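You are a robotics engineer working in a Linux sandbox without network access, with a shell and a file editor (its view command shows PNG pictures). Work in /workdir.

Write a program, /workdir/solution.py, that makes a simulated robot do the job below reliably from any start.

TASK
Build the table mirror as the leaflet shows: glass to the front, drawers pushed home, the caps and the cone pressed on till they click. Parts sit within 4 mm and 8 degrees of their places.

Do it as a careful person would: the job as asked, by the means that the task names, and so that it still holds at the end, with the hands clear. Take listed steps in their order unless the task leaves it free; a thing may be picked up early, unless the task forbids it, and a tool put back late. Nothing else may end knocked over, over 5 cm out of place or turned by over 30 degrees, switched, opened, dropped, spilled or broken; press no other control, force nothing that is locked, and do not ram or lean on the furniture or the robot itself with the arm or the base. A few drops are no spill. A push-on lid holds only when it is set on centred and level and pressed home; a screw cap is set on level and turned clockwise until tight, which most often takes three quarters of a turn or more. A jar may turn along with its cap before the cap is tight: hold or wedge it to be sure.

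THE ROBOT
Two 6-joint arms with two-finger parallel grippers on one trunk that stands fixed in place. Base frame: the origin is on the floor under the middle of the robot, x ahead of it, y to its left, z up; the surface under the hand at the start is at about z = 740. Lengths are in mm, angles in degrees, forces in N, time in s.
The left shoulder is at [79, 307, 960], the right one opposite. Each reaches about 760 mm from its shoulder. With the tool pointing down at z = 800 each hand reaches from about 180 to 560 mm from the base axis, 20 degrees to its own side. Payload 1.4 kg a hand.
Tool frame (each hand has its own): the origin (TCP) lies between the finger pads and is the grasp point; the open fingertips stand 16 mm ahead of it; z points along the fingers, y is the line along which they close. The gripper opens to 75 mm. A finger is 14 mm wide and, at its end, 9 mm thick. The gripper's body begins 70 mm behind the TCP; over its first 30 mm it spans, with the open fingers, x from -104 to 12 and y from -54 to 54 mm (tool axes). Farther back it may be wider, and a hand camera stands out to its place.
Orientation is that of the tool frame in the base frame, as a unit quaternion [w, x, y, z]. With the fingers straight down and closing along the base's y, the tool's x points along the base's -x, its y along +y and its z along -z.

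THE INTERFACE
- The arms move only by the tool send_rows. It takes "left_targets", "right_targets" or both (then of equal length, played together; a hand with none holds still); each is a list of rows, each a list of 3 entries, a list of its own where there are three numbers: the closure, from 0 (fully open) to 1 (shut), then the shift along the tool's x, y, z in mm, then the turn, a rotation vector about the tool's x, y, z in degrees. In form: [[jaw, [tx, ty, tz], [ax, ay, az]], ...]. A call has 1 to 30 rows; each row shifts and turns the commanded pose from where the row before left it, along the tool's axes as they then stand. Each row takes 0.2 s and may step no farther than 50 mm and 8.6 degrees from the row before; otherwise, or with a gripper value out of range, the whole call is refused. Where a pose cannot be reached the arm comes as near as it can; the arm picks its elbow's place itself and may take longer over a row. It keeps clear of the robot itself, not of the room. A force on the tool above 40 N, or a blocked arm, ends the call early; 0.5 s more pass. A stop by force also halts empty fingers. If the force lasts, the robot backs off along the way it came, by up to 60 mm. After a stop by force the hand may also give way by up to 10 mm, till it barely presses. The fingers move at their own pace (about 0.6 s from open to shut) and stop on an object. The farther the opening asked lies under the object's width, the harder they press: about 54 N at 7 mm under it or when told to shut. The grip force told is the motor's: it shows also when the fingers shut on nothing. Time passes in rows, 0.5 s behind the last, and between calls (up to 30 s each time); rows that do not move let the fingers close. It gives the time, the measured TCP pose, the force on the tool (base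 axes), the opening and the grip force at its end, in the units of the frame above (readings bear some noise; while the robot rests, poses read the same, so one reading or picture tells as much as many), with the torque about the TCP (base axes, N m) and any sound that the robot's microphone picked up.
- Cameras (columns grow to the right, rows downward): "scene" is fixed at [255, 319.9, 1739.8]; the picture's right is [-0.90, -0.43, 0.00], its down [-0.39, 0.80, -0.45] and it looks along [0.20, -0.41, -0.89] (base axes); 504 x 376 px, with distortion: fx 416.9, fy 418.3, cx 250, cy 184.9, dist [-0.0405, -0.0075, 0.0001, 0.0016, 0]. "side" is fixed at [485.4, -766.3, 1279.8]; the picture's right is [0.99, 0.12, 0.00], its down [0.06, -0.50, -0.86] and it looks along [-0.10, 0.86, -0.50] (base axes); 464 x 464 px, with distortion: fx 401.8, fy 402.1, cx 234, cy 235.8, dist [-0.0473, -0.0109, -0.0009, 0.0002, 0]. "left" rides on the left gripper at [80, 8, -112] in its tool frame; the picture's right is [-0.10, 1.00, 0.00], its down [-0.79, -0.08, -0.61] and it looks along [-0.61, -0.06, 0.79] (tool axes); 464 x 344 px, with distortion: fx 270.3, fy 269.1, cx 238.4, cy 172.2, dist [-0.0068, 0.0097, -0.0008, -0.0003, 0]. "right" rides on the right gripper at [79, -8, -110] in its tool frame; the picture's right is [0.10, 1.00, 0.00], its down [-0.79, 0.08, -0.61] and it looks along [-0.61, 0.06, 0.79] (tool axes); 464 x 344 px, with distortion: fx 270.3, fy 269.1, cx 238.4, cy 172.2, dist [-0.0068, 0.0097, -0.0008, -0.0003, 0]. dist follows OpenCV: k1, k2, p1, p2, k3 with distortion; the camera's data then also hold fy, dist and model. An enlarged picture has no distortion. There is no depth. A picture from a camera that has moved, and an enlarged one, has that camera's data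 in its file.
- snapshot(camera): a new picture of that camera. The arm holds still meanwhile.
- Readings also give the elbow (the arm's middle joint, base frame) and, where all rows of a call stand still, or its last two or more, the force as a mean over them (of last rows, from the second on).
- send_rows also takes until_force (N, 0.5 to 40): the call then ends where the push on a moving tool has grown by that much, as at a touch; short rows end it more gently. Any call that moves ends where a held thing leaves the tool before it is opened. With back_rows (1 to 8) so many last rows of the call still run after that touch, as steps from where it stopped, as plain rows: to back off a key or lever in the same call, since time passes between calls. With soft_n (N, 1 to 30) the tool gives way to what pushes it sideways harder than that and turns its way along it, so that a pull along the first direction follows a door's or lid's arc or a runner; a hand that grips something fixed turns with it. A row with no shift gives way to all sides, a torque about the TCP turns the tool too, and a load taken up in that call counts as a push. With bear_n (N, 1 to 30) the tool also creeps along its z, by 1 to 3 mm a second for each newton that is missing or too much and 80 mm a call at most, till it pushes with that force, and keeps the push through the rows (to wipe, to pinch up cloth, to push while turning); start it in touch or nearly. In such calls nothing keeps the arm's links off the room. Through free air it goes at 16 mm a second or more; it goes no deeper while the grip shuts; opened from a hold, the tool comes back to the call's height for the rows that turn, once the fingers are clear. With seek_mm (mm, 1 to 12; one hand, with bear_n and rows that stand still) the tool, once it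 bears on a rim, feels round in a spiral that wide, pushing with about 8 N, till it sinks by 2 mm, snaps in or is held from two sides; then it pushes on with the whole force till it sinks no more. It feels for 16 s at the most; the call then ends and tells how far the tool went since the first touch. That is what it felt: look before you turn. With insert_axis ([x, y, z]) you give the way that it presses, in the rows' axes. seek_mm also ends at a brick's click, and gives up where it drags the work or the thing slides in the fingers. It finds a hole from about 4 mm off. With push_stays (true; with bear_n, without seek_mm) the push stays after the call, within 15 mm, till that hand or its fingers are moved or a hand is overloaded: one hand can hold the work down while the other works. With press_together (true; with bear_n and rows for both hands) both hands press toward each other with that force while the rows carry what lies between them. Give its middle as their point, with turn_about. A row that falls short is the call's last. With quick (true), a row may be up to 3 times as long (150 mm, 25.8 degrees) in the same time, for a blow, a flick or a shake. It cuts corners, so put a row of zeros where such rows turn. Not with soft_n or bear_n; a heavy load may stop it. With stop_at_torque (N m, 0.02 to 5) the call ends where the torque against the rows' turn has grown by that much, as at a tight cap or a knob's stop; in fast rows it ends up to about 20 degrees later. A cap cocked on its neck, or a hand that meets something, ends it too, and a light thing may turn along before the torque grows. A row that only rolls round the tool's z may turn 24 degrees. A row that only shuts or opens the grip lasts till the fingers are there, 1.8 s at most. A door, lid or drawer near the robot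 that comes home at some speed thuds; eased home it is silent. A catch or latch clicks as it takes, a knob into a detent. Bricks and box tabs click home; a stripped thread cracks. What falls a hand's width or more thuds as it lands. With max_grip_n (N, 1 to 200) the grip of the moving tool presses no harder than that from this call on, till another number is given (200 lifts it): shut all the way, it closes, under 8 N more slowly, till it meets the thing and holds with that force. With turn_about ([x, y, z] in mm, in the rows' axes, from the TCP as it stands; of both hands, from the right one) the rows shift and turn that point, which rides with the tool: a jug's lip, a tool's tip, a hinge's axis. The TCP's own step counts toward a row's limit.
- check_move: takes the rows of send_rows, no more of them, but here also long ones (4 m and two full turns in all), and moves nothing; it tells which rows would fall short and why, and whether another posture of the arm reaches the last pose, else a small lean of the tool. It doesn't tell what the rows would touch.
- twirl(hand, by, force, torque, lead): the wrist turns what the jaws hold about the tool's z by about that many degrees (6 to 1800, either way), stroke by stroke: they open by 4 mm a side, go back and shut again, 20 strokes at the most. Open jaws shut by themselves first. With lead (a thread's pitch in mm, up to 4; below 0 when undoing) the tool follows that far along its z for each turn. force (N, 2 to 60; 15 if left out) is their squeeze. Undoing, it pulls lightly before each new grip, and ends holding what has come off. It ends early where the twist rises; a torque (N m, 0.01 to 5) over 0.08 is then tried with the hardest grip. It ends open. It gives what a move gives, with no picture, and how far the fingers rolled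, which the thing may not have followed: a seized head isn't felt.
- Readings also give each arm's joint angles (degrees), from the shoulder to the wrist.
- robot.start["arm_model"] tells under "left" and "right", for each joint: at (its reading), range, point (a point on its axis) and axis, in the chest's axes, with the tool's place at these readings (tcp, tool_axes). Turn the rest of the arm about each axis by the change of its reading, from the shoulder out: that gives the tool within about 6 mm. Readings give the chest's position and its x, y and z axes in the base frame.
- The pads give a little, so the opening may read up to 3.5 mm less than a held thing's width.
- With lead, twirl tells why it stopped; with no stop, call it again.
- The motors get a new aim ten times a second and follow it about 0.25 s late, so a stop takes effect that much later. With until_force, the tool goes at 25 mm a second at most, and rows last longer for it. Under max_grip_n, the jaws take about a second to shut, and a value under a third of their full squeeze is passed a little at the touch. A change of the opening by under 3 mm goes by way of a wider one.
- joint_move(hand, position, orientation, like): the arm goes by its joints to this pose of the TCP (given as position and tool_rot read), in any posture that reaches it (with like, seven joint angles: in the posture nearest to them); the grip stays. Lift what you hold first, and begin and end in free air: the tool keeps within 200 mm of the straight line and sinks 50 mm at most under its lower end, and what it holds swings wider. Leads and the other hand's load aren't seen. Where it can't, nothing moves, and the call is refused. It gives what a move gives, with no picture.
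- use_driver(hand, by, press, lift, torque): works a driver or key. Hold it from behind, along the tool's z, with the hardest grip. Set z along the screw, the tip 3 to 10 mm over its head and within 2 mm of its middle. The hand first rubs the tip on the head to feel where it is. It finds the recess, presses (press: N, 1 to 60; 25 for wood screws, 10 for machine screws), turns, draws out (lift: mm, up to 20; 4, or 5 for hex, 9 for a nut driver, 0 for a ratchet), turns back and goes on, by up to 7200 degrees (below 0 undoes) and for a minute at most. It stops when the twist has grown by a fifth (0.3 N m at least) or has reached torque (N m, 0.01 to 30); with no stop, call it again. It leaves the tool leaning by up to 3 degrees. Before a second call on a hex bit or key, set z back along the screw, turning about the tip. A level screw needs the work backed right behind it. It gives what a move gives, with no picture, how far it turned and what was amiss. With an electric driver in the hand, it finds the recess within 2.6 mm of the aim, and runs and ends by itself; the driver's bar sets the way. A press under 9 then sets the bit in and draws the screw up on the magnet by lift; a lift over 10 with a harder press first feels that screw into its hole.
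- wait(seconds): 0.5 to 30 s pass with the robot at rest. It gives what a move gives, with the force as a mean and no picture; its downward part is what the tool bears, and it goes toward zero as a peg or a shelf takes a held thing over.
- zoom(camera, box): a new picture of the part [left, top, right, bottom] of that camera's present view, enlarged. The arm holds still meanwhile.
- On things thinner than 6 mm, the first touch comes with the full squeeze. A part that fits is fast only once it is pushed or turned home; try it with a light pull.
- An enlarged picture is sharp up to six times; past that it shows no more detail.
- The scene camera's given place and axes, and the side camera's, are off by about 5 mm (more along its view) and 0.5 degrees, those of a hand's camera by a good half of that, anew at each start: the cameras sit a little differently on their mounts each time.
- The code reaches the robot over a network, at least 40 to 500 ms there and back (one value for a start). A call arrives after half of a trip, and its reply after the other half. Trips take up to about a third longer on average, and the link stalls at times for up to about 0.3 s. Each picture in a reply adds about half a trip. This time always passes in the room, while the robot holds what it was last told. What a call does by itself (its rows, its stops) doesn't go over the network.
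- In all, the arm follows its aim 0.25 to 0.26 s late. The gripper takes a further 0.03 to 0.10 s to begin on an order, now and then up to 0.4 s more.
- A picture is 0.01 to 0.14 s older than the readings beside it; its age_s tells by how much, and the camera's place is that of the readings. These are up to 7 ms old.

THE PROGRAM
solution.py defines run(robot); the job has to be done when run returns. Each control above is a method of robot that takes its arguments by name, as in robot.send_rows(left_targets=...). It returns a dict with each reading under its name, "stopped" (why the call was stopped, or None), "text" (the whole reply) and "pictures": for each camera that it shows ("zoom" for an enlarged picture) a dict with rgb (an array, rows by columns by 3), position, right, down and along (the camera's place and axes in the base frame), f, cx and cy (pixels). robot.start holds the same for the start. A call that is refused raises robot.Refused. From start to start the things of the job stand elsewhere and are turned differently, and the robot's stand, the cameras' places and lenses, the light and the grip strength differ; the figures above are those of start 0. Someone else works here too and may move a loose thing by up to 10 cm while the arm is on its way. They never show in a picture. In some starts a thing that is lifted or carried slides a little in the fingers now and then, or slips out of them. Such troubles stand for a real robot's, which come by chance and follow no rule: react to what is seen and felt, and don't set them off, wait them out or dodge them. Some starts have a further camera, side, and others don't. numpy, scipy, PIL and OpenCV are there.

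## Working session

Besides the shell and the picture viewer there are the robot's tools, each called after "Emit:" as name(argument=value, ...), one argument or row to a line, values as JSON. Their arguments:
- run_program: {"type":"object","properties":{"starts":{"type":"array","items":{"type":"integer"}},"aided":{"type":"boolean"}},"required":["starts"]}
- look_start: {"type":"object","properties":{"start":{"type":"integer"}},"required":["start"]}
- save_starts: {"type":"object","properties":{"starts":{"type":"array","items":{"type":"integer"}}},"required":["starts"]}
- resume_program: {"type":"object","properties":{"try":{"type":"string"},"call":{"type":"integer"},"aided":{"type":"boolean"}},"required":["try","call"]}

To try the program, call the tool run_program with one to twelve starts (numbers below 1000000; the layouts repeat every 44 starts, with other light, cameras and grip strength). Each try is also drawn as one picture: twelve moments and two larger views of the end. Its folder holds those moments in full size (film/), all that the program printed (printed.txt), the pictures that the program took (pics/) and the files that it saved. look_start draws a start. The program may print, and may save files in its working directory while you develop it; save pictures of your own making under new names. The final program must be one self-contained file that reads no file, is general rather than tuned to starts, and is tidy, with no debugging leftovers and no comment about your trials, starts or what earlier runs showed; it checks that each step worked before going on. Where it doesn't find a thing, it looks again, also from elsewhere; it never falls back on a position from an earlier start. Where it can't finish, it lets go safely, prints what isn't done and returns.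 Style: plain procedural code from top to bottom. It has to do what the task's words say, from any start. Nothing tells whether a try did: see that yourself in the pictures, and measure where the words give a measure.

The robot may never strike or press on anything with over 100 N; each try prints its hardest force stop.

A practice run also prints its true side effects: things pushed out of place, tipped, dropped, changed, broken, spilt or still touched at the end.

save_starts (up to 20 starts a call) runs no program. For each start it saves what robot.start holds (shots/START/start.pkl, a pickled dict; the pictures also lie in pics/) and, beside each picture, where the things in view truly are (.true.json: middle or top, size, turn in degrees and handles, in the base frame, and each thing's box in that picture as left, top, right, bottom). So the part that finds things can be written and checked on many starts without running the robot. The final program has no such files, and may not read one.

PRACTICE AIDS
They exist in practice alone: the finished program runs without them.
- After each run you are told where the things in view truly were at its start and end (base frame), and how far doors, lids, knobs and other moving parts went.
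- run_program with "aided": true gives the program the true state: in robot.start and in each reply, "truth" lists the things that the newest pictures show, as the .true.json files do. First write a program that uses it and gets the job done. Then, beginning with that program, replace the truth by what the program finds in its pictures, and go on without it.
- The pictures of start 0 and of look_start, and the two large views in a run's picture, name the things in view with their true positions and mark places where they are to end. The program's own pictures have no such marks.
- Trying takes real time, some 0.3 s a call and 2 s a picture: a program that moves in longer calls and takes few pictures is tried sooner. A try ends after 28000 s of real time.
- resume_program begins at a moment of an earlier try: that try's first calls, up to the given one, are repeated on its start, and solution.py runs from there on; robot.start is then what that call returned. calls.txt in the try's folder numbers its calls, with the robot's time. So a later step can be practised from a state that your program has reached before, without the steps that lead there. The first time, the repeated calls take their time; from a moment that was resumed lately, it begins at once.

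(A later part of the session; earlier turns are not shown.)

Emit:
run_program(
  starts=[206,207,208,209,210,211,220,221],
)

```text
start 206: the program ran to its end; ended at 872 s after 488 calls; force stops 0; side effects: none; picture: runs/046_start206/film.png
truly, at the start (base frame, mm): cream drawer chest middle [464.0, -48.0, 785.0], turned 8.0 degrees; green mini drawer middle [445.0, 179.0, 765.0], turned -93.0 degrees; pink mini drawer middle [592.0, 170.0, 765.0], turned -93.0 degrees; purple mini drawer middle [440.0, 89.0, 765.0], turned -93.0 degrees; gold mirror post middle [502.0, -246.0, 805.0], turned -93.0 degrees; gold mirror post middle [497.0, -325.0, 805.0], turned -93.0 degrees; round pink mirror middle [589.0, -291.0, 812.0], turned -93.0 degrees; blue earring dish middle [637.0, -72.0, 756.0], turned 98.0 degrees; white post cap middle [414.0, -197.0, 759.0], turned -8.0 degrees; white post cap middle [400.0, -274.0, 759.0], turned -93.0 degrees; yellow ring cone middle [402.0, -343.0, 773.0], turned -46.0 degrees; white washing basket middle [575.0, 390.0, 785.0], turned 180.0 degrees; lilac t-shirt middle [598.0, 398.0, 788.0]; folded lilac t-shirt middle [519.0, -584.0, 769.0], turned -89.0 degrees; folded lilac t-shirt middle [536.0, -579.0, 749.0], turned -91.0 degrees
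truly, at the end (base frame, mm): cream drawer chest middle [503.0, -74.0, 785.0], turned -133.0 degrees; green mini drawer middle [542.0, -22.0, 777.0], turned -133.0 degrees; pink mini drawer middle [498.0, -69.0, 777.0], turned -134.0 degrees; purple mini drawer middle [454.0, -116.0, 777.0], turned -134.0 degrees; gold mirror post middle [471.0, -146.0, 853.0], turned -133.0 degrees; gold mirror post middle [573.0, -38.0, 853.0], turned -133.0 degrees; round pink mirror middle [521.0, -93.0, 885.0], turned -133.0 degrees; blue earring dish middle [516.0, -32.0, 808.0], turned 69.0 degrees; white post cap middle [471.0, -146.0, 910.0], turned 84.0 degrees; white post cap middle [573.0, -38.0, 910.0], turned -77.0 degrees; yellow ring cone middle [452.0, -96.0, 825.0], turned -165.0 degrees
The mirror is built.

start 207: the program ran to its end; ended at 877 s after 449 calls; force stops 0; side effects: none; picture: runs/046_start207/film.png
truly, at the start (base frame, mm): cream drawer chest middle [566.0, 8.0, 785.0], turned -146.0 degrees; green mini drawer middle [434.0, 281.0, 765.0], turned -36.0 degrees; pink mini drawer middle [560.0, 265.0, 765.0], turned -90.0 degrees; purple mini drawer middle [413.0, 175.0, 765.0], turned -90.0 degrees; gold mirror post middle [495.0, -155.0, 805.0], turned -90.0 degrees; gold mirror post middle [495.0, -235.0, 805.0], turned -90.0 degrees; round pink mirror middle [585.0, -195.0, 812.0], turned -90.0 degrees; blue earring dish middle [404.0, -20.0, 756.0], turned -161.0 degrees; white post cap middle [395.0, -130.0, 759.0], turned -90.0 degrees; white post cap middle [395.0, -190.0, 759.0], turned -90.0 degrees; yellow ring cone middle [395.0, -250.0, 773.0], turned -90.0 degrees; folded lilac t-shirt middle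 [519.0, -484.0, 769.0], turned -89.0 degrees; folded lilac t-shirt middle [536.0, -479.0, 749.0], turned -91.0 degrees; white washing basket middle [575.0, 490.0, 785.0], turned -180.0 degrees; lilac t-shirt middle [597.0, 498.0, 788.0]
truly, at the end (base frame, mm): cream drawer chest middle [476.0, 7.0, 785.0], turned -90.0 degrees; green mini drawer middle [469.0, 72.0, 777.0], turned -89.0 degrees; pink mini drawer middle [469.0, 7.0, 777.0], turned -91.0 degrees; purple mini drawer middle [470.0, -57.0, 777.0], turned -90.0 degrees; gold mirror post middle [503.0, -67.0, 853.0], turned -90.0 degrees; gold mirror post middle [502.0, 81.0, 853.0], turned -90.0 degrees; round pink mirror middle [502.0, 8.0, 885.0], turned -90.0 degrees; blue earring dish middle [456.0, 47.0, 808.0], turned -115.0 degrees; white post cap middle [503.0, -67.0, 910.0], turned -59.0 degrees; white post cap middle [502.0, 81.0, 910.0], turned -88.0 degrees; yellow ring cone middle [454.0, -43.0, 825.0], turned -165.0 degrees
The mirror is built.

start 208: the program ran to its end; ended at 893 s after 604 calls; force stops 0; side effects: none; picture: runs/046_start208/film.png
truly, at the start (base frame, mm): cream drawer chest middle [370.0, -38.0, 785.0], turned -169.0 degrees; green mini drawer middle [375.0, 249.0, 765.0], turned -91.0 degrees; pink mini drawer middle [522.0, 247.0, 765.0], turned -91.0 degrees; purple mini drawer middle [374.0, 159.0, 765.0], turned -91.0 degrees; gold mirror post middle [452.0, -172.0, 805.0], turned -91.0 degrees; gold mirror post middle [451.0, -252.0, 805.0], turned -91.0 degrees; round pink mirror middle [542.0, -213.0, 812.0], turned -91.0 degrees; blue earring dish middle [532.0, -3.0, 756.0], turned 90.0 degrees; white post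 cap middle [353.0, -146.0, 759.0], turned -91.0 degrees; white post cap middle [350.0, -191.0, 759.0], turned 175.0 degrees; yellow ring cone middle [351.0, -266.0, 773.0], turned -91.0 degrees; green felt board middle [444.0, -7.0, 744.0], turned -91.0 degrees; folded lilac t-shirt middle [469.0, -534.0, 769.0], turned -89.0 degrees; folded lilac t-shirt middle [486.0, -529.0, 749.0], turned -91.0 degrees; wooden parts stand middle [497.0, -212.0, 781.0], turned -91.0 degrees
truly, at the end (base frame, mm): cream drawer chest middle [504.0, -1.0, 785.0], turned -90.0 degrees; green mini drawer middle [497.0, 63.0, 777.0], turned -91.0 degrees; pink mini drawer middle [497.0, 0.0, 777.0], turned -90.0 degrees; purple mini drawer middle [497.0, -64.0, 777.0], turned -90.0 degrees; gold mirror post middle [530.0, 73.0, 853.0], turned -90.0 degrees; gold mirror post middle [530.0, -75.0, 853.0], turned 90.0 degrees; round pink mirror middle [530.0, 1.0, 885.0], turned -90.0 degrees; blue earring dish middle [485.0, 39.0, 808.0], turned 105.0 degrees; white post cap middle [530.0, -75.0, 910.0], turned -76.0 degrees; white post cap middle [530.0, 73.0, 910.0], turned -154.0 degrees; yellow ring cone middle [482.0, -51.0, 825.0], turned -166.0 degrees; folded lilac t-shirt middle [469.0, -534.0, 769.0], turned -89.0 degrees; folded lilac t-shirt middle [486.0, -529.0, 749.0], turned -91.0 degrees; white washing basket middle [525.0, 440.0, 785.0], turned 180.0 degrees; wooden parts stand middle [497.0, -212.0, 781.0], turned -91.0 degrees
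The mirror is built.

start 209: the program ran to its end; ended at 799 s after 494 calls; force stops 0; side effects: none; picture: runs/046_start209/film.png
truly, at the start (base frame, mm): cream drawer chest middle [496.0, -71.0, 785.0], turned 46.0 degrees; green mini drawer middle [399.0, 190.0, 765.0], turned -166.0 degrees; pink mini drawer middle [552.0, 175.0, 765.0], turned -89.0 degrees; purple mini drawer middle [408.0, 82.0, 765.0], turned -89.0 degrees; gold mirror post middle [497.0, -246.0, 805.0], turned -89.0 degrees; gold mirror post middle [499.0, -326.0, 805.0], turned -89.0 degrees; round pink mirror middle [588.0, -284.0, 812.0], turned -89.0 degrees; blue earring dish middle [640.0, -70.0, 754.0], turned -176.0 degrees; white post cap middle [397.0, -224.0, 759.0], turned -89.0 degrees; white post cap middle [398.0, -284.0, 759.0], turned -89.0 degrees; yellow ring cone middle [408.0, -361.0, 773.0], turned 158.0 degrees; white washing basket middle [575.0, 390.0, 785.0], turned 180.0 degrees; lilac t-shirt middle [598.0, 398.0, 788.0]; wooden parts stand middle [543.0, -285.0, 781.0], turned -89.0 degrees; green felt board middle [483.0, -82.0, 744.0], turned -89.0 degrees
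truly, at the end (base frame, mm): cream drawer chest middle [448.0, -101.0, 785.0], turned -129.0 degrees; green mini drawer middle [483.0, -47.0, 777.0], turned -129.0 degrees; pink mini drawer middle [442.0, -97.0, 777.0], turned -130.0 degrees; purple mini drawer middle [402.0, -147.0, 777.0], turned -128.0 degrees; gold mirror post middle [422.0, -175.0, 853.0], turned -129.0 degrees; gold mirror post middle [515.0, -60.0, 853.0], turned 51.0 degrees; round pink mirror middle [468.0, -119.0, 885.0], turned -129.0 degrees; blue earring dish middle [458.0, -57.0, 808.0], turned -180.0 degrees; white post cap middle [422.0, -175.0, 910.0], turned -112.0 degrees; white post cap middle [515.0, -60.0, 910.0], turned -52.0 degrees; yellow ring cone middle [399.0, -126.0, 825.0], turned 29.0 degrees
The mirror is built.

start 210: the program ran to its end; ended at 945 s after 520 calls; force stops 0; side effects: none; picture: runs/046_start210/film.png
truly, at the start (base frame, mm): cream drawer chest middle [563.0, 101.0, 785.0], turned -99.0 degrees; green mini drawer middle [411.0, 328.0, 765.0], turned -92.0 degrees; pink mini drawer middle [560.0, 297.0, 765.0], turned 29.0 degrees; purple mini drawer middle [415.0, 209.0, 765.0], turned 111.0 degrees; gold mirror post middle [479.0, -95.0, 805.0], turned -92.0 degrees; gold mirror post middle [476.0, -175.0, 805.0], turned -92.0 degrees; round pink mirror middle [568.0, -138.0, 812.0], turned -92.0 degrees; blue earring dish middle [345.0, 89.0, 756.0], turned 107.0 degrees; white post cap middle [399.0, -77.0, 759.0], turned 137.0 degrees; white post cap middle [378.0, -127.0, 759.0], turned -92.0 degrees; yellow ring cone middle [391.0, -187.0, 773.0], turned 163.0 degrees; green felt board middle [475.0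, 70.0, 744.0], turned -92.0 degrees; wooden parts stand middle [523.0, -136.0, 781.0], turned -92.0 degrees; folded lilac t-shirt middle [519.0, -434.0, 769.0], turned -89.0 degrees; folded lilac t-shirt middle [536.0, -429.0, 749.0], turned -91.0 degrees
truly, at the end (base frame, mm): cream drawer chest middle [437.0, 51.0, 785.0], turned -142.0 degrees; green mini drawer middle [484.0, 96.0, 777.0], turned -143.0 degrees; pink mini drawer middle [433.0, 57.0, 777.0], turned -143.0 degrees; purple mini drawer middle [384.0, 18.0, 777.0], turned -142.0 degrees; gold mirror post middle [395.0, -15.0, 853.0], turned -142.0 degrees; gold mirror post middle [512.0, 76.0, 853.0], turned -142.0 degrees; round pink mirror middle [453.0, 31.0, 885.0], turned -142.0 degrees; blue earring dish middle [457.0, 91.0, 808.0], turned -6.0 degrees; white post cap middle [395.0, -15.0, 910.0], turned 70.0 degrees; white post cap middle [512.0, 76.0, 910.0], turned -69.0 degrees; yellow ring cone middle [384.0, 38.0, 825.0], turned 141.0 degrees; folded lilac t-shirt middle [519.0, -434.0, 769.0], turned -89.0 degrees; folded lilac t-shirt middle [536.0, -429.0, 749.0], turned -91.0 degrees
The mirror is built.

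start 211: the program ran to its end; ended at 1117 s after 573 calls; force stops 0; side effects: none; picture: runs/046_start211/film.png
truly, at the start (base frame, mm): cream drawer chest middle [561.0, -132.0, 785.0], turned 3.0 degrees; green mini drawer middle [418.0, 118.0, 765.0], turned -91.0 degrees; pink mini drawer middle [565.0, 117.0, 765.0], turned -91.0 degrees; purple mini drawer middle [417.0, 28.0, 765.0], turned -91.0 degrees; gold mirror post middle [496.0, -302.0, 805.0], turned -91.0 degrees; gold mirror post middle [495.0, -382.0, 805.0], turned -91.0 degrees; round pink mirror middle [586.0, -343.0, 812.0], turned -91.0 degrees; blue earring dish middle [396.0, -166.0, 756.0], turned 58.0 degrees; white post cap middle [396.0, -276.0, 759.0], turned -91.0 degrees; white post cap middle [396.0, -336.0, 759.0], turned -91.0 degrees; yellow ring cone middle [391.0, -416.0, 773.0], turned -21.0 degrees; white washing basket middle [575.0, 340.0, 785.0], turned 180.0 degrees; lilac t-shirt middle [598.0, 348.0, 788.0]; folded lilac t-shirt middle [519.0, -634.0, 769.0], turned -89.0 degrees; folded lilac t-shirt middle [536.0, -629.0, 749.0], turned -91.0 degrees
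truly, at the end (base frame, mm): cream drawer chest middle [477.0, -143.0, 785.0], turned -90.0 degrees; green mini drawer middle [471.0, -78.0, 777.0], turned -92.0 degrees; pink mini drawer middle [470.0, -142.0, 777.0], turned -91.0 degrees; purple mini drawer middle [470.0, -206.0, 777.0], turned -90.0 degrees; gold mirror post middle [504.0, -69.0, 853.0], turned 89.0 degrees; gold mirror post middle [503.0, -217.0, 853.0], turned 89.0 degrees; round pink mirror middle [503.0, -144.0, 885.0], turned -90.0 degrees; blue earring dish middle [459.0, -103.0, 808.0], turned -3.0 degrees; white post cap middle [503.0, -217.0, 910.0], turned 73.0 degrees; white post cap middle [504.0, -69.0, 910.0], turned -16.0 degrees; yellow ring cone middle [455.0, -192.0, 825.0], turned -97.0 degrees
Trouble: the cap 1 does not go into its seat
The mirror is built.

start 220: the program ran to its end; ended at 883 s after 508 calls; force stops 0; side effects: none; picture: runs/046_start220/film.png
truly, at the start (base frame, mm): cream drawer chest middle [517.0, -57.0, 785.0], turned -89.0 degrees; green mini drawer middle [396.0, 186.0, 765.0], turned -89.0 degrees; pink mini drawer middle [543.0, 189.0, 765.0], turned -89.0 degrees; purple mini drawer middle [397.0, 96.0, 765.0], turned -89.0 degrees; gold mirror post middle [485.0, -232.0, 805.0], turned -89.0 degrees; gold mirror post middle [486.0, -312.0, 805.0], turned -89.0 degrees; round pink mirror middle [576.0, -271.0, 812.0], turned -89.0 degrees; blue earring dish middle [373.0, -65.0, 756.0], turned 11.0 degrees; white post cap middle [369.0, -204.0, 759.0], turned -6.0 degrees; white post cap middle [386.0, -269.0, 759.0], turned -89.0 degrees; yellow ring cone middle [387.0, -329.0, 773.0], turned -89.0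 degrees; white washing basket middle [575.0, 390.0, 785.0], turned 180.0 degrees; lilac t-shirt middle [598.0, 398.0, 788.0]; folded lilac t-shirt middle [519.0, -584.0, 769.0], turned -89.0 degrees; folded lilac t-shirt middle [536.0, -579.0, 749.0], turned -91.0 degrees
truly, at the end (base frame, mm): cream drawer chest middle [473.0, -71.0, 785.0], turned -89.0 degrees; green mini drawer middle [466.0, -7.0, 777.0], turned -89.0 degrees; pink mini drawer middle [466.0, -71.0, 777.0], turned -90.0 degrees; purple mini drawer middle [467.0, -136.0, 777.0], turned -88.0 degrees; gold mirror post middle [501.0, -145.0, 853.0], turned -89.0 degrees; gold mirror post middle [498.0, 4.0, 854.0], turned -89.0 degrees; round pink mirror middle [500.0, -70.0, 885.0], turned -89.0 degrees; blue earring dish middle [453.0, -32.0, 808.0], turned 10.0 degrees; white post cap middle [501.0, -145.0, 910.0], turned 56.0 degrees; white post cap middle [498.0, 4.0, 910.0], turned -12.0 degrees; yellow ring cone middle [452.0, -122.0, 825.0], turned -164.0 degrees
The mirror is built.

start 221: the program ran to its end; ended at 914 s after 494 calls; force stops 0; side effects: none; picture: runs/046_start221/film.png
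truly, at the start (base frame, mm): cream drawer chest middle [373.0, 108.0, 785.0], turned 170.0 degrees; green mini drawer middle [341.0, 339.0, 765.0], turned -95.0 degrees; pink mini drawer middle [487.0, 326.0, 765.0], turned -95.0 degrees; purple mini drawer middle [332.0, 249.0, 765.0], turned -95.0 degrees; gold mirror post middle [384.0, -87.0, 805.0], turned -95.0 degrees; gold mirror post middle [377.0, -166.0, 805.0], turned -95.0 degrees; round pink mirror middle [470.0, -135.0, 812.0], turned -95.0 degrees; blue earring dish middle [382.0, 3.0, 756.0], turned -84.0 degrees; white post cap middle [274.0, -45.0, 759.0], turned -37.0 degrees; white post cap middle [281.0, -113.0, 759.0], turned -95.0 degrees; yellow ring cone middle [265.0, -155.0, 773.0], turned 9.0 degrees; wooden parts stand middle [425.0, -131.0, 781.0], turned -95.0 degrees; green felt board middle [389.0, 78.0, 744.0], turned -95.0 degrees; folded lilac t-shirt middle [419.0, -434.0, 769.0], turned -89.0 degrees; folded lilac t-shirt middle [436.0, -429.0, 749.0], turned -91.0 degrees; table mirror leaflet middle [722.0, 40.0, 873.0], turned -100.0 degrees
truly, at the end (base frame, mm): cream drawer chest middle [476.0, 88.0, 785.0], turned -95.0 degrees; green mini drawer middle [474.0, 151.0, 777.0], turned -95.0 degrees; pink mini drawer middle [469.0, 87.0, 777.0], turned -95.0 degrees; purple mini drawer middle [464.0, 24.0, 777.0], turned -95.0 degrees; gold mirror post middle [508.0, 159.0, 853.0], turned -95.0 degrees; gold mirror post middle [496.0, 11.0, 853.0], turned -95.0 degrees; round pink mirror middle [502.0, 84.0, 885.0], turned -95.0 degrees; blue earring dish middle [460.0, 128.0, 808.0], turned -134.0 degrees; white post cap middle [496.0, 11.0, 910.0], turned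 3.0 degrees; white post cap middle [508.0, 159.0, 910.0], turned -68.0 degrees; yellow ring cone middle [450.0, 40.0, 825.0], turned 97.0 degrees; folded lilac t-shirt middle [419.0, -434.0, 769.0], turned -89.0 degrees; folded lilac t-shirt middle [436.0, -429.0, 749.0], turned -91.0 degrees; wooden parts stand middle [425.0, -131.0, 781.0], turned -95.0 degrees; white washing basket middle [475.0, 540.0, 785.0], turned 180.0 degrees; green felt board middle [389.0, 78.0, 744.0], turned -95.0 degrees
The mirror is built.
```

```bash
cd /workdir; n=$(grep -n "cap 1 does not go" runs/046_start211/debug.txt | cut -d: -f1); sed -n "$((n-95)),$((n+2))p" runs/046_start211/debug.txt | grep -v "chest moved\|LOOK r\|LOOK l" | cut -c1-210
```

```text
[420] APPROACH t=942
[421]   r 20 d[ 62.  101.3 197.7]  p[ 503.7 -216.7  987. ] F[-2.7 -0.6 -1.8] gap 26.0 
[422]   l 20 d[-113.6 -339.1   11.2]  p[324.7  12.  994.2] F[-0.4  0.2  0.1] gap 75.0 
[424]    held cap 1 slid [ 0.3 -0.   0.3  0.   0.1 -0. ] inchest [ 76.8  26.  217.6] r[ 0.4 -0.4 44.1]
[425]   r 2 d[  0.    2.9 -45.4]  p[ 505.  -215.2  941.1] F[2.6 0.6 1.2] gap 26.0 
[425] LINE_UP t=958
[428]    held cap 1 slid [-0.2  0.  -0.1  0.   0.2 -0. ] inchest [ 74.8  27.3 170.5] r[-0.4  0.3 45.3]
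[429] ACROSS l 0.75(0.82,0.87,136) 0.72(0.77,0.90,26) held cap 1 by [-0.3 -0.6  0.8  0.  -0.1  0. ] inchest [ 74.5  26.7 171.3] r[-0.4  0.2 45.3]
[430]   r 3 d[-0.4  0.4 -6.9]  p[ 502.3 -214.   934.6] F[-1.4  0.4 -0.7] gap 26.0 
[433]    held cap 1 slid [-0.3  0.2  0.6  0.1  0.  -0. ] inchest [ 73.7  25.2 165. ] r[-0.2  0.1 45.5]
[434] ACROSS l 0.75(0.81,0.91,148) 0.76(0.81,0.91,26) held cap 1 by [-0.5 -0.6  1.1  0.  -0.1 -0. ] inchest [ 73.1  24.6 166.1] r[-0.2  0.1 45.5]
[435]   r 4 d[ 1.8 -1.1 -1.8]  p[ 503.3 -215.4  931.7] F[ 1.7 -0.1  1.2] gap 26.0 
[438]    held cap 1 slid [-0.4  0.   1.   0.1 -0.1 -0. ] inchest [ 73.4  25.5 161.9] r[-0.2  0.1 44.9]
[439] ACROSS l 0.75(0.81,0.90,137) 0.79(0.83,0.93,25) held cap 1 by [-0.3 -0.4  0.7  0.  -0.1  0. ] inchest [ 73.   25.1 162.6] r[-0.2 -0.  44.9]
[440]   r 5 d[ 1.3 -1.2  1.8]  p[ 505.  -216.1  935.5] F[ 0.9 -0.3 -0.6] gap 26.0 
[443]    held cap 1 slid [-0.3  0.   0.7  0.  -0.3 -0. ] inchest [ 73.9  27.  165.7] r[ 0.1 -0.4 44.9]
[444] ACROSS l 0.74(0.80,0.89,150) 0.82(0.88,0.91,24) held cap 1 by [-0.3 -0.5  0.7  0.  -0.1 -0. ] inchest [ 73.6  26.5 166.4] r[ 0.1 -0.4 44.9]
[445]   r 25 d[  0.2  -0.5 -14.1]  p[ 505.1 -216.7  926.4] F[-1.1 -0.2  7.7] gap 26.0 
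[445]    lag [ 0.1 -0.1 -4.7]
[446]   r 2 d[ 0.1  0.1 -5.5]  p[ 506.  -216.3  922.5] F[-2.5 -0.3  9.6] gap 26.0 
[446]    lag [ 0.5 -1.  -6.3]
[447]   r 1 d[ 0.  0. -2.]  p[ 507.  -217.   919.8] F[-1.  -1.1  8.1] gap 26.0 
[447]    lag [-0.2 -2.  -5.6]
[448]   r 1 d[ 0.  0. -2.]  p[ 507.9 -217.3  919. ] F[-0.4 -0.7 12. ] gap 26.0 
[448]    lag [-0.5 -2.9 -6.7]
[449]   r 1 d[ 0.1  0.  -2. ]  p[ 508.6 -217.9  918.5] F[ 0.5 -0.5 15.3] gap 26.0 
[449]    lag [-1.  -3.6 -8.1]
[449] STUCK cap 1 []
[450]   r 8 d[-0.2 -0.2 28.5]  p[ 506.  -218.4  938.7] F[-2.1 -0.5  0. ] gap 26.0 
[450] LINE_UP t=1011
[453]    held cap 1 slid MUCH [-3.5  0.2  2.2 -0.2 14.3  0. ] inchest [ 75.9  27.6 168.8] r[-4.9 13.4 45.2]
[454] ACROSS l 0.73(0.81,0.87,157) 0.76(0.81,0.92,24) held cap 1 by [-0.9 -0.9  1.9  0.   0.  -0. ] inchest [ 75.   26.6 170.7] r[-4.8 13.5 45.2]
[455]   r 21 d[-3.6  5.3 -6.5]  p[ 501.6 -213.2  932.5] F[2.5 1.2 0.1] gap 26.0 
[458]    held cap 1 slid [-0.2 -0.1  0.7  0.1  0.3 -0. ] inchest [ 75.3  25.5 162.9] r[-0.7  0.4 44.8]
[459] ACROSS l 0.73(0.80,0.88,148) 0.83(0.91,0.87,23) held cap 1 by [-0.2 -0.2  0.3 -0.   0.1 -0. ] inchest [ 75.1  25.2 163.2] r[-0.7  0.5 44.8]
[460]   r 5 d[0.9 1.1 1.3]  p[ 502.  -211.7  935.4] F[-0.1  0.6  0.4] gap 26.0 
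[463]    held cap 1 slid [-0.1  0.   0.4  0.   0.1 -0. ] inchest [ 73.9  26.  165.8] r[ 0.1  0.5 44.9]
[464] ACROSS l 0.73(0.80,0.87,158) 0.75(0.83,0.87,26) held cap 1 by [-0.5 -0.7  0.7  0.2 -0.1 -0. ] inchest [ 73.4  25.3 166.5] r[ 0.2  0.3 44.9]
[465]   r 4 d[ 1.2 -0.7 -2.3]  p[ 503.6 -212.2  932.7] F[0.3 0.1 0.5] gap 26.0 
[468]    held cap 1 slid [-0.4  0.1  0.7  0.   0.3 -0. ] inchest [ 73.7  27.7 163.6] r[ 0.2  0.  45.1]
[469] ACROSS l 0.73(0.80,0.88,155) 0.79(0.89,0.85,25) held cap 1 by [-0.2 -0.2  0.3 -0.   0.1  0. ] inchest [ 73.6  27.5 163.8] r[ 0.2  0.1 45.1]
[469] PUT_DOWN t=1048
[469] APPROACH t=1048
[470]   l 20 d[-296.2  142.   141. ]  p[153.8 364.5 997.4] F[ 0.   0.  -1.7] gap 75.0 
[471]   r 29 d[  -4.3 -115.   -84.6]  p[ 395.5 -289.4  842.2] F[0.2 0.  0.8] gap 26.0 
[472]    held cap 1 slid [-0. -0. -0.  0.  0.  0.] inchest [144.8 -79.5  73.2] r[ -0.6  -0.3 149.9]
[473]   r 2 d[ -0.6   1.  -47.2]  p[ 395.6 -289.7  795.6] F[-0.3 -0.9  0.4] gap 26.0 
[473] LINE_UP t=1065
[475]    held cap 1 slid [-0.   0.   0.3 -0.   0.1 -0. ] inchest [144.7 -79.4  26.1] r[ -0.2  -0.1 149.8]
[476]   r 9 d[ -0.5   1.  -25.5]  p[ 394.2 -287.6  770. ] F[-1.6 -1.3  6.4] gap 26.0 
[476]    lag [1.2 0.8 0.2]
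[476] LET_GO t=1072
[477]   r 1 d[-0.8  1.3 -0.1]  p[ 394.2 -286.5  770.1] F[-0.8 -2.9  9.4] gap 26.0 
[478]   r 1 d[0. 0. 0.]  p[ 396.7 -287.8  770.7] F[-1.1 -2.5  3.4] gap 37.0 
[479]   r 6 d[-12.3 -18.8  42.2]  p[ 380.9 -304.2  812.2] F[-1.3  1.2 -0.4] gap 37.4 
[481]    cap 1 moved [-0.6  0.8  0.8 -0.   0.  -0. ] inchest [143.1 -80.6   0.9] r[ -0.1   0.  149.9]
[481] TROUBLE the cap 1 does not go into its seat
[481] RECOVER t=1080
[482]   r 0 d0 {'seconds': 1.0} p[ 381.4 -303.6  813.1] F[ 1.3 -0.1 -0.5] gap 37.4 
```

```bash
cd /workdir; cat src/head.txt; cat tools/build.py; cat src/plan.py
```

```text
"""Build the table mirror as the leaflet shows.

The fixed camera finds the parts by laying their shapes on its pictures. The hand cameras then tell where
the hands truly are, and guide each part into its seat.
"""
from itertools import product

import cv2
import numpy as np
from scipy.linalg import block_diag
from scipy.spatial import ConvexHull
from scipy.spatial.transform import Rotation
"""build.py [debug] : join src/*.py into solution.py"""
import re,sys
ORDER=['geo','kin','shape','parts','see','find','cell','move','plan','job']
def text(debug=False):
    body=[]
    for n in ORDER:
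        s=open(f'/workdir/src/{n}.py').read()
        s=re.sub(r'^(from \w[\w.]* import .*|import \w+.*)\n','',s,flags=re.M)
        body.append(s.strip('\n'))
    s=open('/workdir/src/head.txt').read()+'\n\n'+'\n\n\n'.join(body)+'\n'
    if debug: s+='\n\n'+open('/workdir/src/debug.py').read()
    return s
def load(debug=False):
    import types; m=types.ModuleType('sol'); open('/tmp/sol.py','w').write(text(debug)); exec(compile(text(debug),'/tmp/sol.py','exec'),m.__dict__); return m
if __name__=='__main__':
    open('/workdir/solution.py','w').write(text('debug' in sys.argv))
from move import *


# ---------------------------------------------------------------- choosing hand, grip and place

DRAWER_OUT = 42.0     # how far a drawer still stands out when the fingers let go of it
CLEAR = 7.0           # how far before its seat's mouth a part is lined up
DEPTH = {'drawer': DRAWER_LENGTH - DRAWER_OUT, 'cone': 7.2, 'dish': 4.0, 'post': 22.0, 'mirror': FORK_DEPTH, 'cap': CAP_DEPTH}


def grip(at, heading, pitch, width, cost, seats=True, back=48):
    """A way to hold a part, with the pads' middle at a point of it; the hand stands back so far to look."""
    return {'G': tool_down(at, heading, pitch) @ pose((0, 0, -3)), 'pitch': pitch, 'width': width, 'cost': cost,
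            'seats': seats, 'back': pose((0, 0, -back))}


def tips_of(pitch):
    """The fingers' lowest corner, from the pads' middle."""
    return apply(tool_down((0, 0, 0), 0, pitch), (7 * np.sign(pitch), 0, 13))


def grips_of(kind):
    if kind == 'chest':
        return [grip(at + (68,), heading, pitch, 22.4, abs(pitch - 10) / 30 + (heading % 180 == 0) * 0.6)
                for at in SOCKETS for heading in (0, 90, 180, 270) for pitch in (-12, 0, 12, 24, 36)]
    if kind == 'drawer':
        return ([grip((0, 4 + pitch / 4, 21), 90, pitch, 58, abs(pitch - 30) / 20 + max(21 - pitch, 0) / 3, back=72 - pitch / 3)
                 for pitch in range(-6, 45, 6)]
                + [grip((0, y, 17), heading, pitch, 58, abs(pitch - 15) / 30 + abs(y - 45) / 60, False)
                   for y in (18, 45, 72) for heading in (90, -90) for pitch in (-12, 0, 15, 30, 40)]
                + [grip(at, heading + turn, pitch, 3, 3, False) for turn in (0, 180) for pitch in (0, 15, 30, 40)
                   for at, heading in (((0, 88.5, 24), 0), ((-27.5, 45, 24), 90), ((27.5, 45, 24), 90))])
    if kind == 'post':
        return [grip((0, 0, 66), heading, pitch, 13.8, abs(pitch - 24) / 20 + heading / 900)
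                for heading in (0, 90) for pitch in (0, 12, 24, 36, 48)]
    if kind == 'mirror':
        return [grip(rot((0, side * angle, 0)) @ (0, 0, 46), 90 + 90 * side, pitch, 9.8, abs(angle) / 40 + (pitch < 0) * 0.5)
                for side in (-1, 1) for pitch, angle in ((-30, 0), (-30, -25), (-15, 0), (0, 0), (15, 0), (30, 0), (30, 25),
                                                         (45, 20), (45, 40), (56, 40))]
    tips, width = {'dish': (6.5, 44.2), 'cone': (3.5, 23.8), 'cap': (2.0, 26.6)}[kind]
    return [grip((0, 0, tips) - tips_of(pitch) * (pitch > 25, 0, 1), 0, pitch, width, abs(pitch - 12) / 25)
            for pitch in (-12, -5, 3, 12, 22, 30, 37, 44)]


GRIPS = {kind_of(name): grips_of(kind_of(name)) for name in PARTS}


# how far up its axis a part that lies anyhow may be taken, and the directions across it, each as long as it is wide
SPANS = {'dish': ([(0, 0, 9)], circle(44, 0)), 'cone': ([(0, 0, 5)], circle(23.7, 0)), 'cap': ([(0, 0, 8)], circle(26.5, 0)),
         'post': (box((0,), (0,), (58, 16, 92)), [(13.8, 0, 0), (-13.8, 0, 0), (0, 13.8, 0), (0, -13.8, 0)]),
         'drawer': ([(0, 42, 16)], [(58, 0, 0), (-58, 0, 0), (0, 0, 31.2), (0, 0, -31.2)])}


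def rough_turns(name):
    """The turns in which a part that lies anyhow may be taken, with their costs: a post swings round as the fingers close."""
    angles = np.array((0, -17, 17, -34, 34) if kind_of(name) == 'post' and lies_flat(name) else (0,))
    part = PLACE[name]
    return np.array([inv(part) @ motion(np.r_[0, 0, 0, angle * UP], middle_of(*thing(name))) @ part for angle in angles]), (angles / 16) ** 2


def rough_grips(name):
    """The ways in reach to take a part however it lies: across it, with the fingertips just clear of what it lies on."""
    part, ways = PLACE[name], []
    ats, spans = SPANS.get(kind_of(name), ([], []))
    for (k, at), span, pitch in product(enumerate(ats), spans, range(-40, 57, 8)):
        y, width = part[:3, :3] @ unit(span), np.linalg.norm(span)
        T = tool_down(apply(part, at), np.degrees(np.arctan2(-y[0], y[1])), pitch, np.degrees(np.arcsin(y[2])))
        T = shifted(T @ pose((0, 0, -3)), 5 * UP)
        turned_tools = part @ rough_turns(name)[0] @ inv(part) @ T
        if abs(y[2]) < 0.4 and any(np.isfinite(reach_cost(hand, [turned_tools] * 2)).any() for hand in SIDE):
            fingers = gripper_at(T, width + 20, 'hulls')[:2]
            room = min(over_ground(fingers), room_round(fingers, set(PLACE) - set(TOPS)))
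            ways.append(dict(grip(at, 0, pitch, width, abs(pitch - 8) / 30 + 8 * abs(y[2]) + 3 * bool(k), kind_of(name) == 'post' and not k),
                             G=inv(part) @ shifted(T, np.clip(3.5 - room, 0, 8) * UP)))
    return ways


def twins(name):
    """The turns of a part that leave it the same."""
    step = 15 if kind_of(name) in ROUND else 180 if kind_of(name) == 'post' else 360
    return np.array([pose(turn=(0, 0, yaw)) for yaw in range(0, 360, step)])


def pick_turns(name):
    """The turns in which a part may be taken, with their costs.

    The mirror may rock into the grip; a small part may be taken aslant, and then higher up for the lower finger's sake.
    """
    leans = np.array({'mirror': (0, 5, 9, 12, 15), 'cone': (0, -10, 10), 'cap': (0, -10, 10)}.get(kind_of(name), (0,)))
    rise = 0.4 * UP * (name != 'mirror')
    turns = np.array([twin @ pose(rise * abs(lean), (lean, 0, 0)) for lean in leans for twin in twins(name)])
    return turns, np.repeat((leans / 6) ** 2, len(twins(name)))


def lift_of(name, T):
    """The shift that frees a part at pose T."""
    if name == 'mirror':
        return T[..., :3, 2] * np.where(T[..., 2, 3:] > FELT_Z + 100, FORK_DEPTH + CLEAR, 22)
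    return UP * (27 if kind_of(name) == 'post' else 20)


def opening(name, way):
    return min(75, way['width'] + (38 if name == 'mirror' or (kind_of(name) == 'post' and lies_flat(name)) else 20))


def along(T, shift):
    out = np.array(T)
    out[..., :3, 3] += shift
    return out


def reach_cost(hand, poses):
    """Cost of coming near the joints' limits, the trunk or the table, and of a stretched arm, which is unsteady."""
    joints = [joints_for(hand, T) for T in poses]
    margin = np.min([margin_of(q) for q in joints], axis=0)
    stretch = np.maximum(44 - np.minimum(joints[0][..., 2], joints[1][..., 2]), 0)
    corners = np.array([ARM[hand]['mount'][:, 3], (11, -58, -62, 1), (11, 58, -62, 1), (12, 0, 0, 1)]).T
    by_trunk = tool_down((250, 60 * SIDE[hand], 790), 0, 10)
    misread = max(((by_trunk - forward(hand, joints_for(hand, by_trunk))) @ corners)[0].mean() - 3, 0)
    room = np.min([np.maximum(T[..., 0, :] @ corners - misread - (190, 176, 176, 176), T[..., 2, :] @ corners - 873).min(axis=-1)
                   for T in poses], axis=0)
    lowest = np.array([(-104, -54, -68, 1), (-104, 54, -68, 1), ARM[hand]['mount'] @ (0, -13, 0, 1), ARM[hand]['mount'] @ (0, -13, -26, 1)]).T
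    aloft = (poses[0][..., 2, :] @ lowest).min(axis=-1) > FELT_Z + 8
    cost = (np.maximum(14 - margin, 0) ** 2 + np.maximum(14 - room, 0) ** 2 + 1.5 * stretch ** 2) / 40
    return np.where((margin > 0) & (room > 0) & aloft, cost, np.inf)


def stops_of(part, way, shift):
    """Tool poses at a part's pose (or poses): holding it, with it shifted clear, and standing back from it."""
    T = part @ way['G']
    return T, along(T, shift), T @ way['back']


def room_cost(room):
    return np.inf if room < 2.5 else max(14 - room, 0) ** 2 / 25


def out_of_sight(hand, T, spot, but):
    """Whether another thing stands between the spot and the camera of the hand at T."""
    eye = apply(T, ARM[hand]['mount'][:3, 3])
    return any(hidden_by(shape, at, eye, spot[None], grow)[0] for shape, at, grow in screens(but, 4.0))


def pick_room(hand, name, way, part):
    stops = stops_of(part, way, lift_of(name, part))
    room = min(min(room_round(hand_at(hand, T, gap), [name]), arm_room(hand, T), trunk_room(hand, T),
                   over_ground(hand_at(hand, T, 0)[2:]) - 6)
               for T, gap in zip(stops + stops[:1], (opening(name, way), way['width'], opening(name, way), way['width'])))
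    return min(room, 6) if out_of_sight(hand, stops[2], stops[0][:3, 3], [name]) else room


def place_room(hand, name, way, part, shift, onto):
    stops, shape, own = stops_of(part, way, shift), shape_of(name), body_of(name)
    hands = [hand_at(hand, T, min(75, way['width'] + 10)) for T in stops]
    room = min(min(room_round(pieces[2:], own), arm_room(hand, T, own), trunk_room(hand, T), over_ground(pieces[2:]) - 6,
                   room_round(pieces[:2], own + onto), room_round(pieces[:2], own) + 7 * bool(onto))
               for T, pieces in zip(stops, hands))
    holders = onto + list(SEATED) if onto else ['stand'] * (name == 'mirror')
    room = min(room, room_round([(shape, part), (shape, along(part, shift))], own + holders))
    screened = out_of_sight(hand, stops[1], part[:3, 3] + shift, own + ['chest', 'post 1', 'post 2'] * bool(onto))
    return min(room, 4) if screened else room


def reach_table(name, parts, shift, ways):
    """Cost of reaching each pose of a part with each hand and grip."""
    return np.array([[reach_cost(hand, stops_of(parts, way, shift)) for way in ways] for hand in SIDE])


def plan_carry(name, goals, costs, shift, onto=(), then=None, rough=False):
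    """The best hand, grip, turn to take the part in and goal to bring it to (along -shift), or None.

    then gives a further cost for a goal; it is asked only about the promising ones.
    After troubles, chance has a say, so that the same one is not met again.
    """
    in_hand, rough = HELD.get('name') == name, rough or lies_flat(name)
    ways = [HELD['way']] if in_hand else rough_grips(name) if rough else GRIPS[kind_of(name)]
    ways = [way for way in ways if way['seats'] or not onto]
    if not ways or not len(goals):
        return None
    if in_hand:
        turns, taking = [np.eye(4)], np.array([[[0.0 if hand == HELD['hand'] else np.inf]] for hand in SIDE])
    else:
        turns, turn_costs = rough_turns(name) if rough else pick_turns(name)
        starts = PLACE[name] @ turns
        taking = reach_table(name, starts, lift_of(name, starts), ways) + turn_costs + [[way['cost']] for way in ways]
        taking += np.random.default_rng(JOB['troubles']).random(taking.shape) * min(JOB['troubles'], 3)
    leaving = reach_table(name, goals, shift, ways) + costs
    checked, asked = set(), []
    while len(checked) < (1200 if rough else 400):
        total = taking.min(axis=2) + leaving.min(axis=2)
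        h, w = np.unravel_index(total.argmin(), total.shape)
        hand, i, j = list(SIDE)[h], taking[h, w].argmin(), leaving[h, w].argmin()
        if np.isinf(total[h, w]):
            break
        if not in_hand and ('take', h, w, i) not in checked:
            checked.add(('take', h, w, i))
            taking[h, w, i] += room_cost(pick_room(hand, name, ways[w], starts[i]))
        elif ('leave', h, w, j) not in checked:
            checked.add(('leave', h, w, j))
            leaving[h, w, j] += room_cost(place_room(hand, name, ways[w], goals[j], shift, list(onto)))
        elif then and j not in asked:
            asked.append(j)
            further = max(then(goals[j]) - costs[j] - 1.5, 0)
            leaving[:, :, alike(goals, goals[j], 0.1, 35)] += min(further, 5)
            leaving[:, :, j] += max(further - 5, 0)
            if len(asked) == 15:
                leaving[:, :, np.setdiff1d(np.arange(len(goals)), asked)] = np.inf
        else:
            return {'hand': hand, 'way': ways[w], 'turn': turns[i], 'goal': goals[j], 'cost': total[h, w]}
    return None


def free_room(name, poses, but=(), outline_pts=None):
    """How far a part at each pose would lie from the other things; below 0 where it is off the board."""
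    cell, corner, board = 3.0, np.array([-420.0, -330.0]), inv(PLACE['board'])
    free = np.ones((220, 280), np.uint8)
    for other in PLACE:
        if other not in ('board', name, *but):
            pts = (apply(board @ PLACE[other], shape_of(other)['corners'])[:, :2] - corner) / cell
            cv2.fillConvexPoly(free, cv2.convexHull(pts.round().astype(np.int32)), 0)
    distance = np.minimum(cv2.distanceTransform(free, cv2.DIST_L2, 5), 300) * cell
    own = shape_of(name)['probes'] if outline_pts is None else outline_pts
    own = own[np.unique(np.round(apply(poses[0], own)[:, :2] / 12), axis=0, return_index=True)[1]]
    pts = ((board @ poses)[:, :2] @ np.c_[own, np.ones(len(own))].T).transpose(0, 2, 1)
    i, j = np.clip((pts - corner) / cell, 0, (279, 219)).round().astype(int).transpose(2, 0, 1)
    off_board = (np.abs(pts) > (294, 144)).any(axis=(1, 2))
    return np.where(off_board & (outline_pts is None), -1, distance[j, i].min(axis=1))


def board_poses(step, yaws):
    spots = box(np.arange(-270, 271, step), np.arange(-120, 121, step), (0,))
    return PLACE['board'] @ np.array([pose(p, (0, 0, yaw)) for p in spots for yaw in yaws])


LANE = box(np.linspace(-110, 110, 20), np.linspace(-175, 55, 20), (0,))     # what the work needs round the chest


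def lane_of(chest):
    return apply(chest, LANE)


def entry_of(name, seat):
    """Where the hand lets go of a part that goes to this seat, and the shift that has it clear of the seat."""
    clear = DEPTH[kind_of(name)] + CLEAR
    return (seat @ pose((0, -DRAWER_OUT - BAY_SUNK, 3)), FRONT * clear) if name in DRAWERS else (seat, UP * clear)


def work_costs(chests):
    """Cost of reaching all the open seats for each pose of the chest."""
    total = 0
    for name in [name for name in PARTS[1:] if name not in SEATED and name in PLACE]:
        ways = [way for way in GRIPS[kind_of(name)] if way['seats']]
        turns, turn_costs = pick_turns(name)
        starts = PLACE[name] @ turns
        taking = (reach_table(name, starts, lift_of(name, starts), ways) + turn_costs).min(axis=2)
        if kind_of(name) not in STAND_SEATS or lies_flat(name):
            taking = np.minimum(taking, 5)
        entry, shift = entry_of(name, seats_of(name)[-name.endswith('2')])
        goals = chests[:, None] @ entry @ twins(name)[::1 + (kind_of(name) in ROUND)]
        leaving = reach_table(name, goals, chests[:, None, :3, :3] @ shift, ways).min(axis=3)
        total = total + np.minimum((leaving + (taking + [way['cost'] for way in ways])[:, :, None]).min(axis=(0, 1)), 60)
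    return total


def askew(poses):
    """Cost of facing away from the robot."""
    return 3 * (1 + poses[:, 1, 0]) + 25 * np.maximum(poses[:, 1, 0] + 0.45, 0)


def chest_costs(poses, least_room, extra=0):
    """How ill each pose of the chest suits the work: all seats should be in easy reach, with room in front."""
    room = free_room('chest', poses, ['dish', *SEATED])
    by_drawers = free_room('chest', poses, [name for name in PLACE if name not in DRAWERS or name in SEATED])
    lane = free_room('chest', poses, ['dish', *DRAWERS, *SEATED], LANE)
    in_front = sum(free_room('chest', poses, [n for n in PLACE if n != name or n in SEATED], LANE) < 3 for name in DRAWERS)
    costs = np.where(room < least_room, np.inf, np.maximum(22 - room, 0) ** 2 / 40 + np.maximum(45 - by_drawers, 0) ** 2 / 100
                     + (lane < 3) * 5 + 2 * in_front ** 2 + askew(poses) + extra
                     + np.maximum(210 - poses[:, 0] @ (0, -185, 0, 1), 0) ** 2 / 40 * (not DONE >= set(DRAWERS)))
    chosen = np.argsort(costs)[:min(500, np.isfinite(costs).sum())]
    work = np.full(len(poses), np.inf)
    work[chosen] = work_costs(poses[chosen])
    return costs + work


def crowding(chest):
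    """What the stand and the small parts add to the cost of bringing the drawers to a chest at this pose."""
    places, total = dict(PLACE), 0
    for name in ['dish', *DRAWERS, *SEATED]:
        PLACE.pop(name, None)
    PLACE['chest'], ways = chest, [way for way in GRIPS['drawer'] if way['seats']]
    for name in [name for name in DRAWERS if name not in SEATED]:
        entry, shift = entry_of(name, seats_of(name)[0])
        goal, shift, best = chest @ entry, chest[:3, :3] @ shift, 60
        costs = reach_table(name, goal[None], shift, ways)[..., 0] + [way['cost'] for way in ways]
        for h, w in zip(*np.unravel_index(np.argsort(costs, axis=None), costs.shape)):
            if costs[h, w] < best - 0.5:
                best = min(best, costs[h, w] + room_cost(place_room(list(SIDE)[h], name, ways[w], goal, shift, ['chest'])))
        total += best - min(costs.min(), 60)
    PLACE.update(places)
    return total


def chest_places():
    """Poses for the chest on the board, with their costs; places that have proved cramped, or are by a fallen part, cost more."""
    poses = board_poses(12, range(-60, 61, 10))
    distances = (np.linalg.norm(poses[:, :2, 3] - middle_of(*thing(name))[:2] + (40, 0), axis=1) for name in filter(lies_flat, PLACE))
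    costs = chest_costs(poses, 5, sum(np.maximum(260 - distance, 0) / 6 for distance in distances)
                        + sum(12 * alike(poses, cramped, 0.3, 40) for cramped in JOB['tight']))
    asked = np.zeros(len(poses), bool)
    for _ in range(25):
        if asked[costs.argmin()]:
            break
        near = alike(poses, poses[costs.argmin()], 0.1, 18) & ~asked
        costs[near] += crowding(poses[costs.argmin()])
        asked |= near
    return poses[asked], costs[asked]


def whereabouts(name):
    return held_pose() if HELD.get('name') == name else PLACE[name]


def spare_poses(name, avoid=None):
    """Free poses for putting a part by, on the board or in the stand, with their costs."""
    kind = kind_of(name)
    if kind == 'mirror':
        poses = np.array([PLACE['stand'] @ STAND_SEATS[kind][0] @ turn for turn in (np.eye(4), ABOUT) if 'stand' in PLACE]).reshape(-1, 4, 4)
        room = np.array([room_round([(shape_of(name), T)], [name, 'stand']) for T in poses])
    else:
        poses = board_poses(30, (0,) if kind in ROUND else range(0, 360, 30))
        room = free_room(name, poses, SEATED if name == 'chest' else ())
    middles = (poses @ np.r_[shape_of(name)['middle'], 1])[:, :3]
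    costs = np.maximum(30 - room, 0) ** 2 / 100 + np.linalg.norm(middles - middle_of(shape_of(name), whereabouts(name)), axis=1) / 150
    if avoid is not None and kind != 'mirror':
        distance = np.linalg.norm(middles[:, None, :2] - avoid[None, :, :2], axis=2).min(axis=1)
        costs += np.clip(shape_of(name)['radius'] + 22 - distance, 0, 40) / 2
    keep = room > 8
    return (poses[keep][:, None] @ twins(name)).reshape(-1, 4, 4), np.repeat(costs[keep], len(twins(name)))


RIGHTS_ITSELF = {'drawer': 42, 'dish': 45, 'cone': 24, 'cap': 30}     # the tilt from which a part falls back on its foot


def plan_rescue(name):
    """A plan to put a part by as upright as can be; else across the arm's reach, where the wrist can right it next."""
    shape, now, safe = shape_of(name), whereabouts(name), RIGHTS_ITSELF.get(kind_of(name), 0)
    tilt, flank, goals, costs = tilt_of(now), 112 if kind_of(name) == 'cap' else 100, [], []
    options = {(min(angle, tilt), tuple(unit(np.cross(now[:3, 2], UP) + 0.05 * now[:3, 0]))) for angle in (0, safe / 2, safe, flank, 180)}
    if tilt > 160 and kind_of(name) in ROUND:
        options = [(flank + more, s * np.cross(UP, toward_shoulder(hand, now))) for more in (-10, 2) for s in (-1, 1) for hand in SIDE]
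    for left, axis in options:
        T = pose(turn=(tilt - left) * np.array(axis)) @ now
        T = shifted(T, -np.r_[middle_of(shape, T)[:2], apply(T, shape['corners'])[:, 2].min()])
        poses = board_poses(40, range(0, 360, 15)) @ T
        room = free_room(name, poses)
        poses, room = poses[room > 15], room[room > 15]
        outward = poses[:, :2, 3] - np.c_[np.full(len(poses), BASE_X), np.sign(poses[:, 1, 3]) * BASE_Y]
        reach, lengthwise = np.linalg.norm(outward, axis=1), np.abs(np.sum(unit(outward) * poses[:, :2, 2], axis=1))
        goals.append(poses)
        costs.append(np.maximum(60 - room, 0) ** 2 / 400 + np.abs(reach - 380) / 60
                     + (left / 15 if left <= safe else 10 + left / 30 + 6 * lengthwise))
    return plan_carry(name, np.vstack(goals), np.concatenate(costs), 20 * UP, rough=True)


def plan_detour(name, goals, costs, shift, onto=()):
    """A plan to put the part by where it can be taken again for one of the goals."""
    poses, spare_costs = spare_poses(name)
    if not len(poses) or lies_flat(name):
        return None
    ways = [way for way in GRIPS[kind_of(name)] if way['seats'] or not onto]
    onward = (reach_table(name, goals, shift, ways) + costs).min(axis=2) + [way['cost'] for way in ways]
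    onward = (reach_table(name, poses, lift_of(name, poses), ways) + onward[:, :, None]).min(axis=(0, 1))
    if kind_of(name) in ROUND:
        onward = np.repeat(onward.reshape(-1, len(twins(name))).min(axis=1), len(twins(name)))

    def then(spot):
        places, held = dict(PLACE), dict(HELD)
        PLACE[name] = spot
        HELD.clear()
        plan = plan_carry(name, goals, costs, shift, onto)
        PLACE.pop(name)
        PLACE.update(places)
        HELD.update(held)
        return plan['cost'] + spare_costs[np.abs(poses - spot).sum(axis=(1, 2)).argmin()] if plan else np.inf

    return plan_carry(name, poses, spare_costs + onward, 20 * UP, then=then)
```

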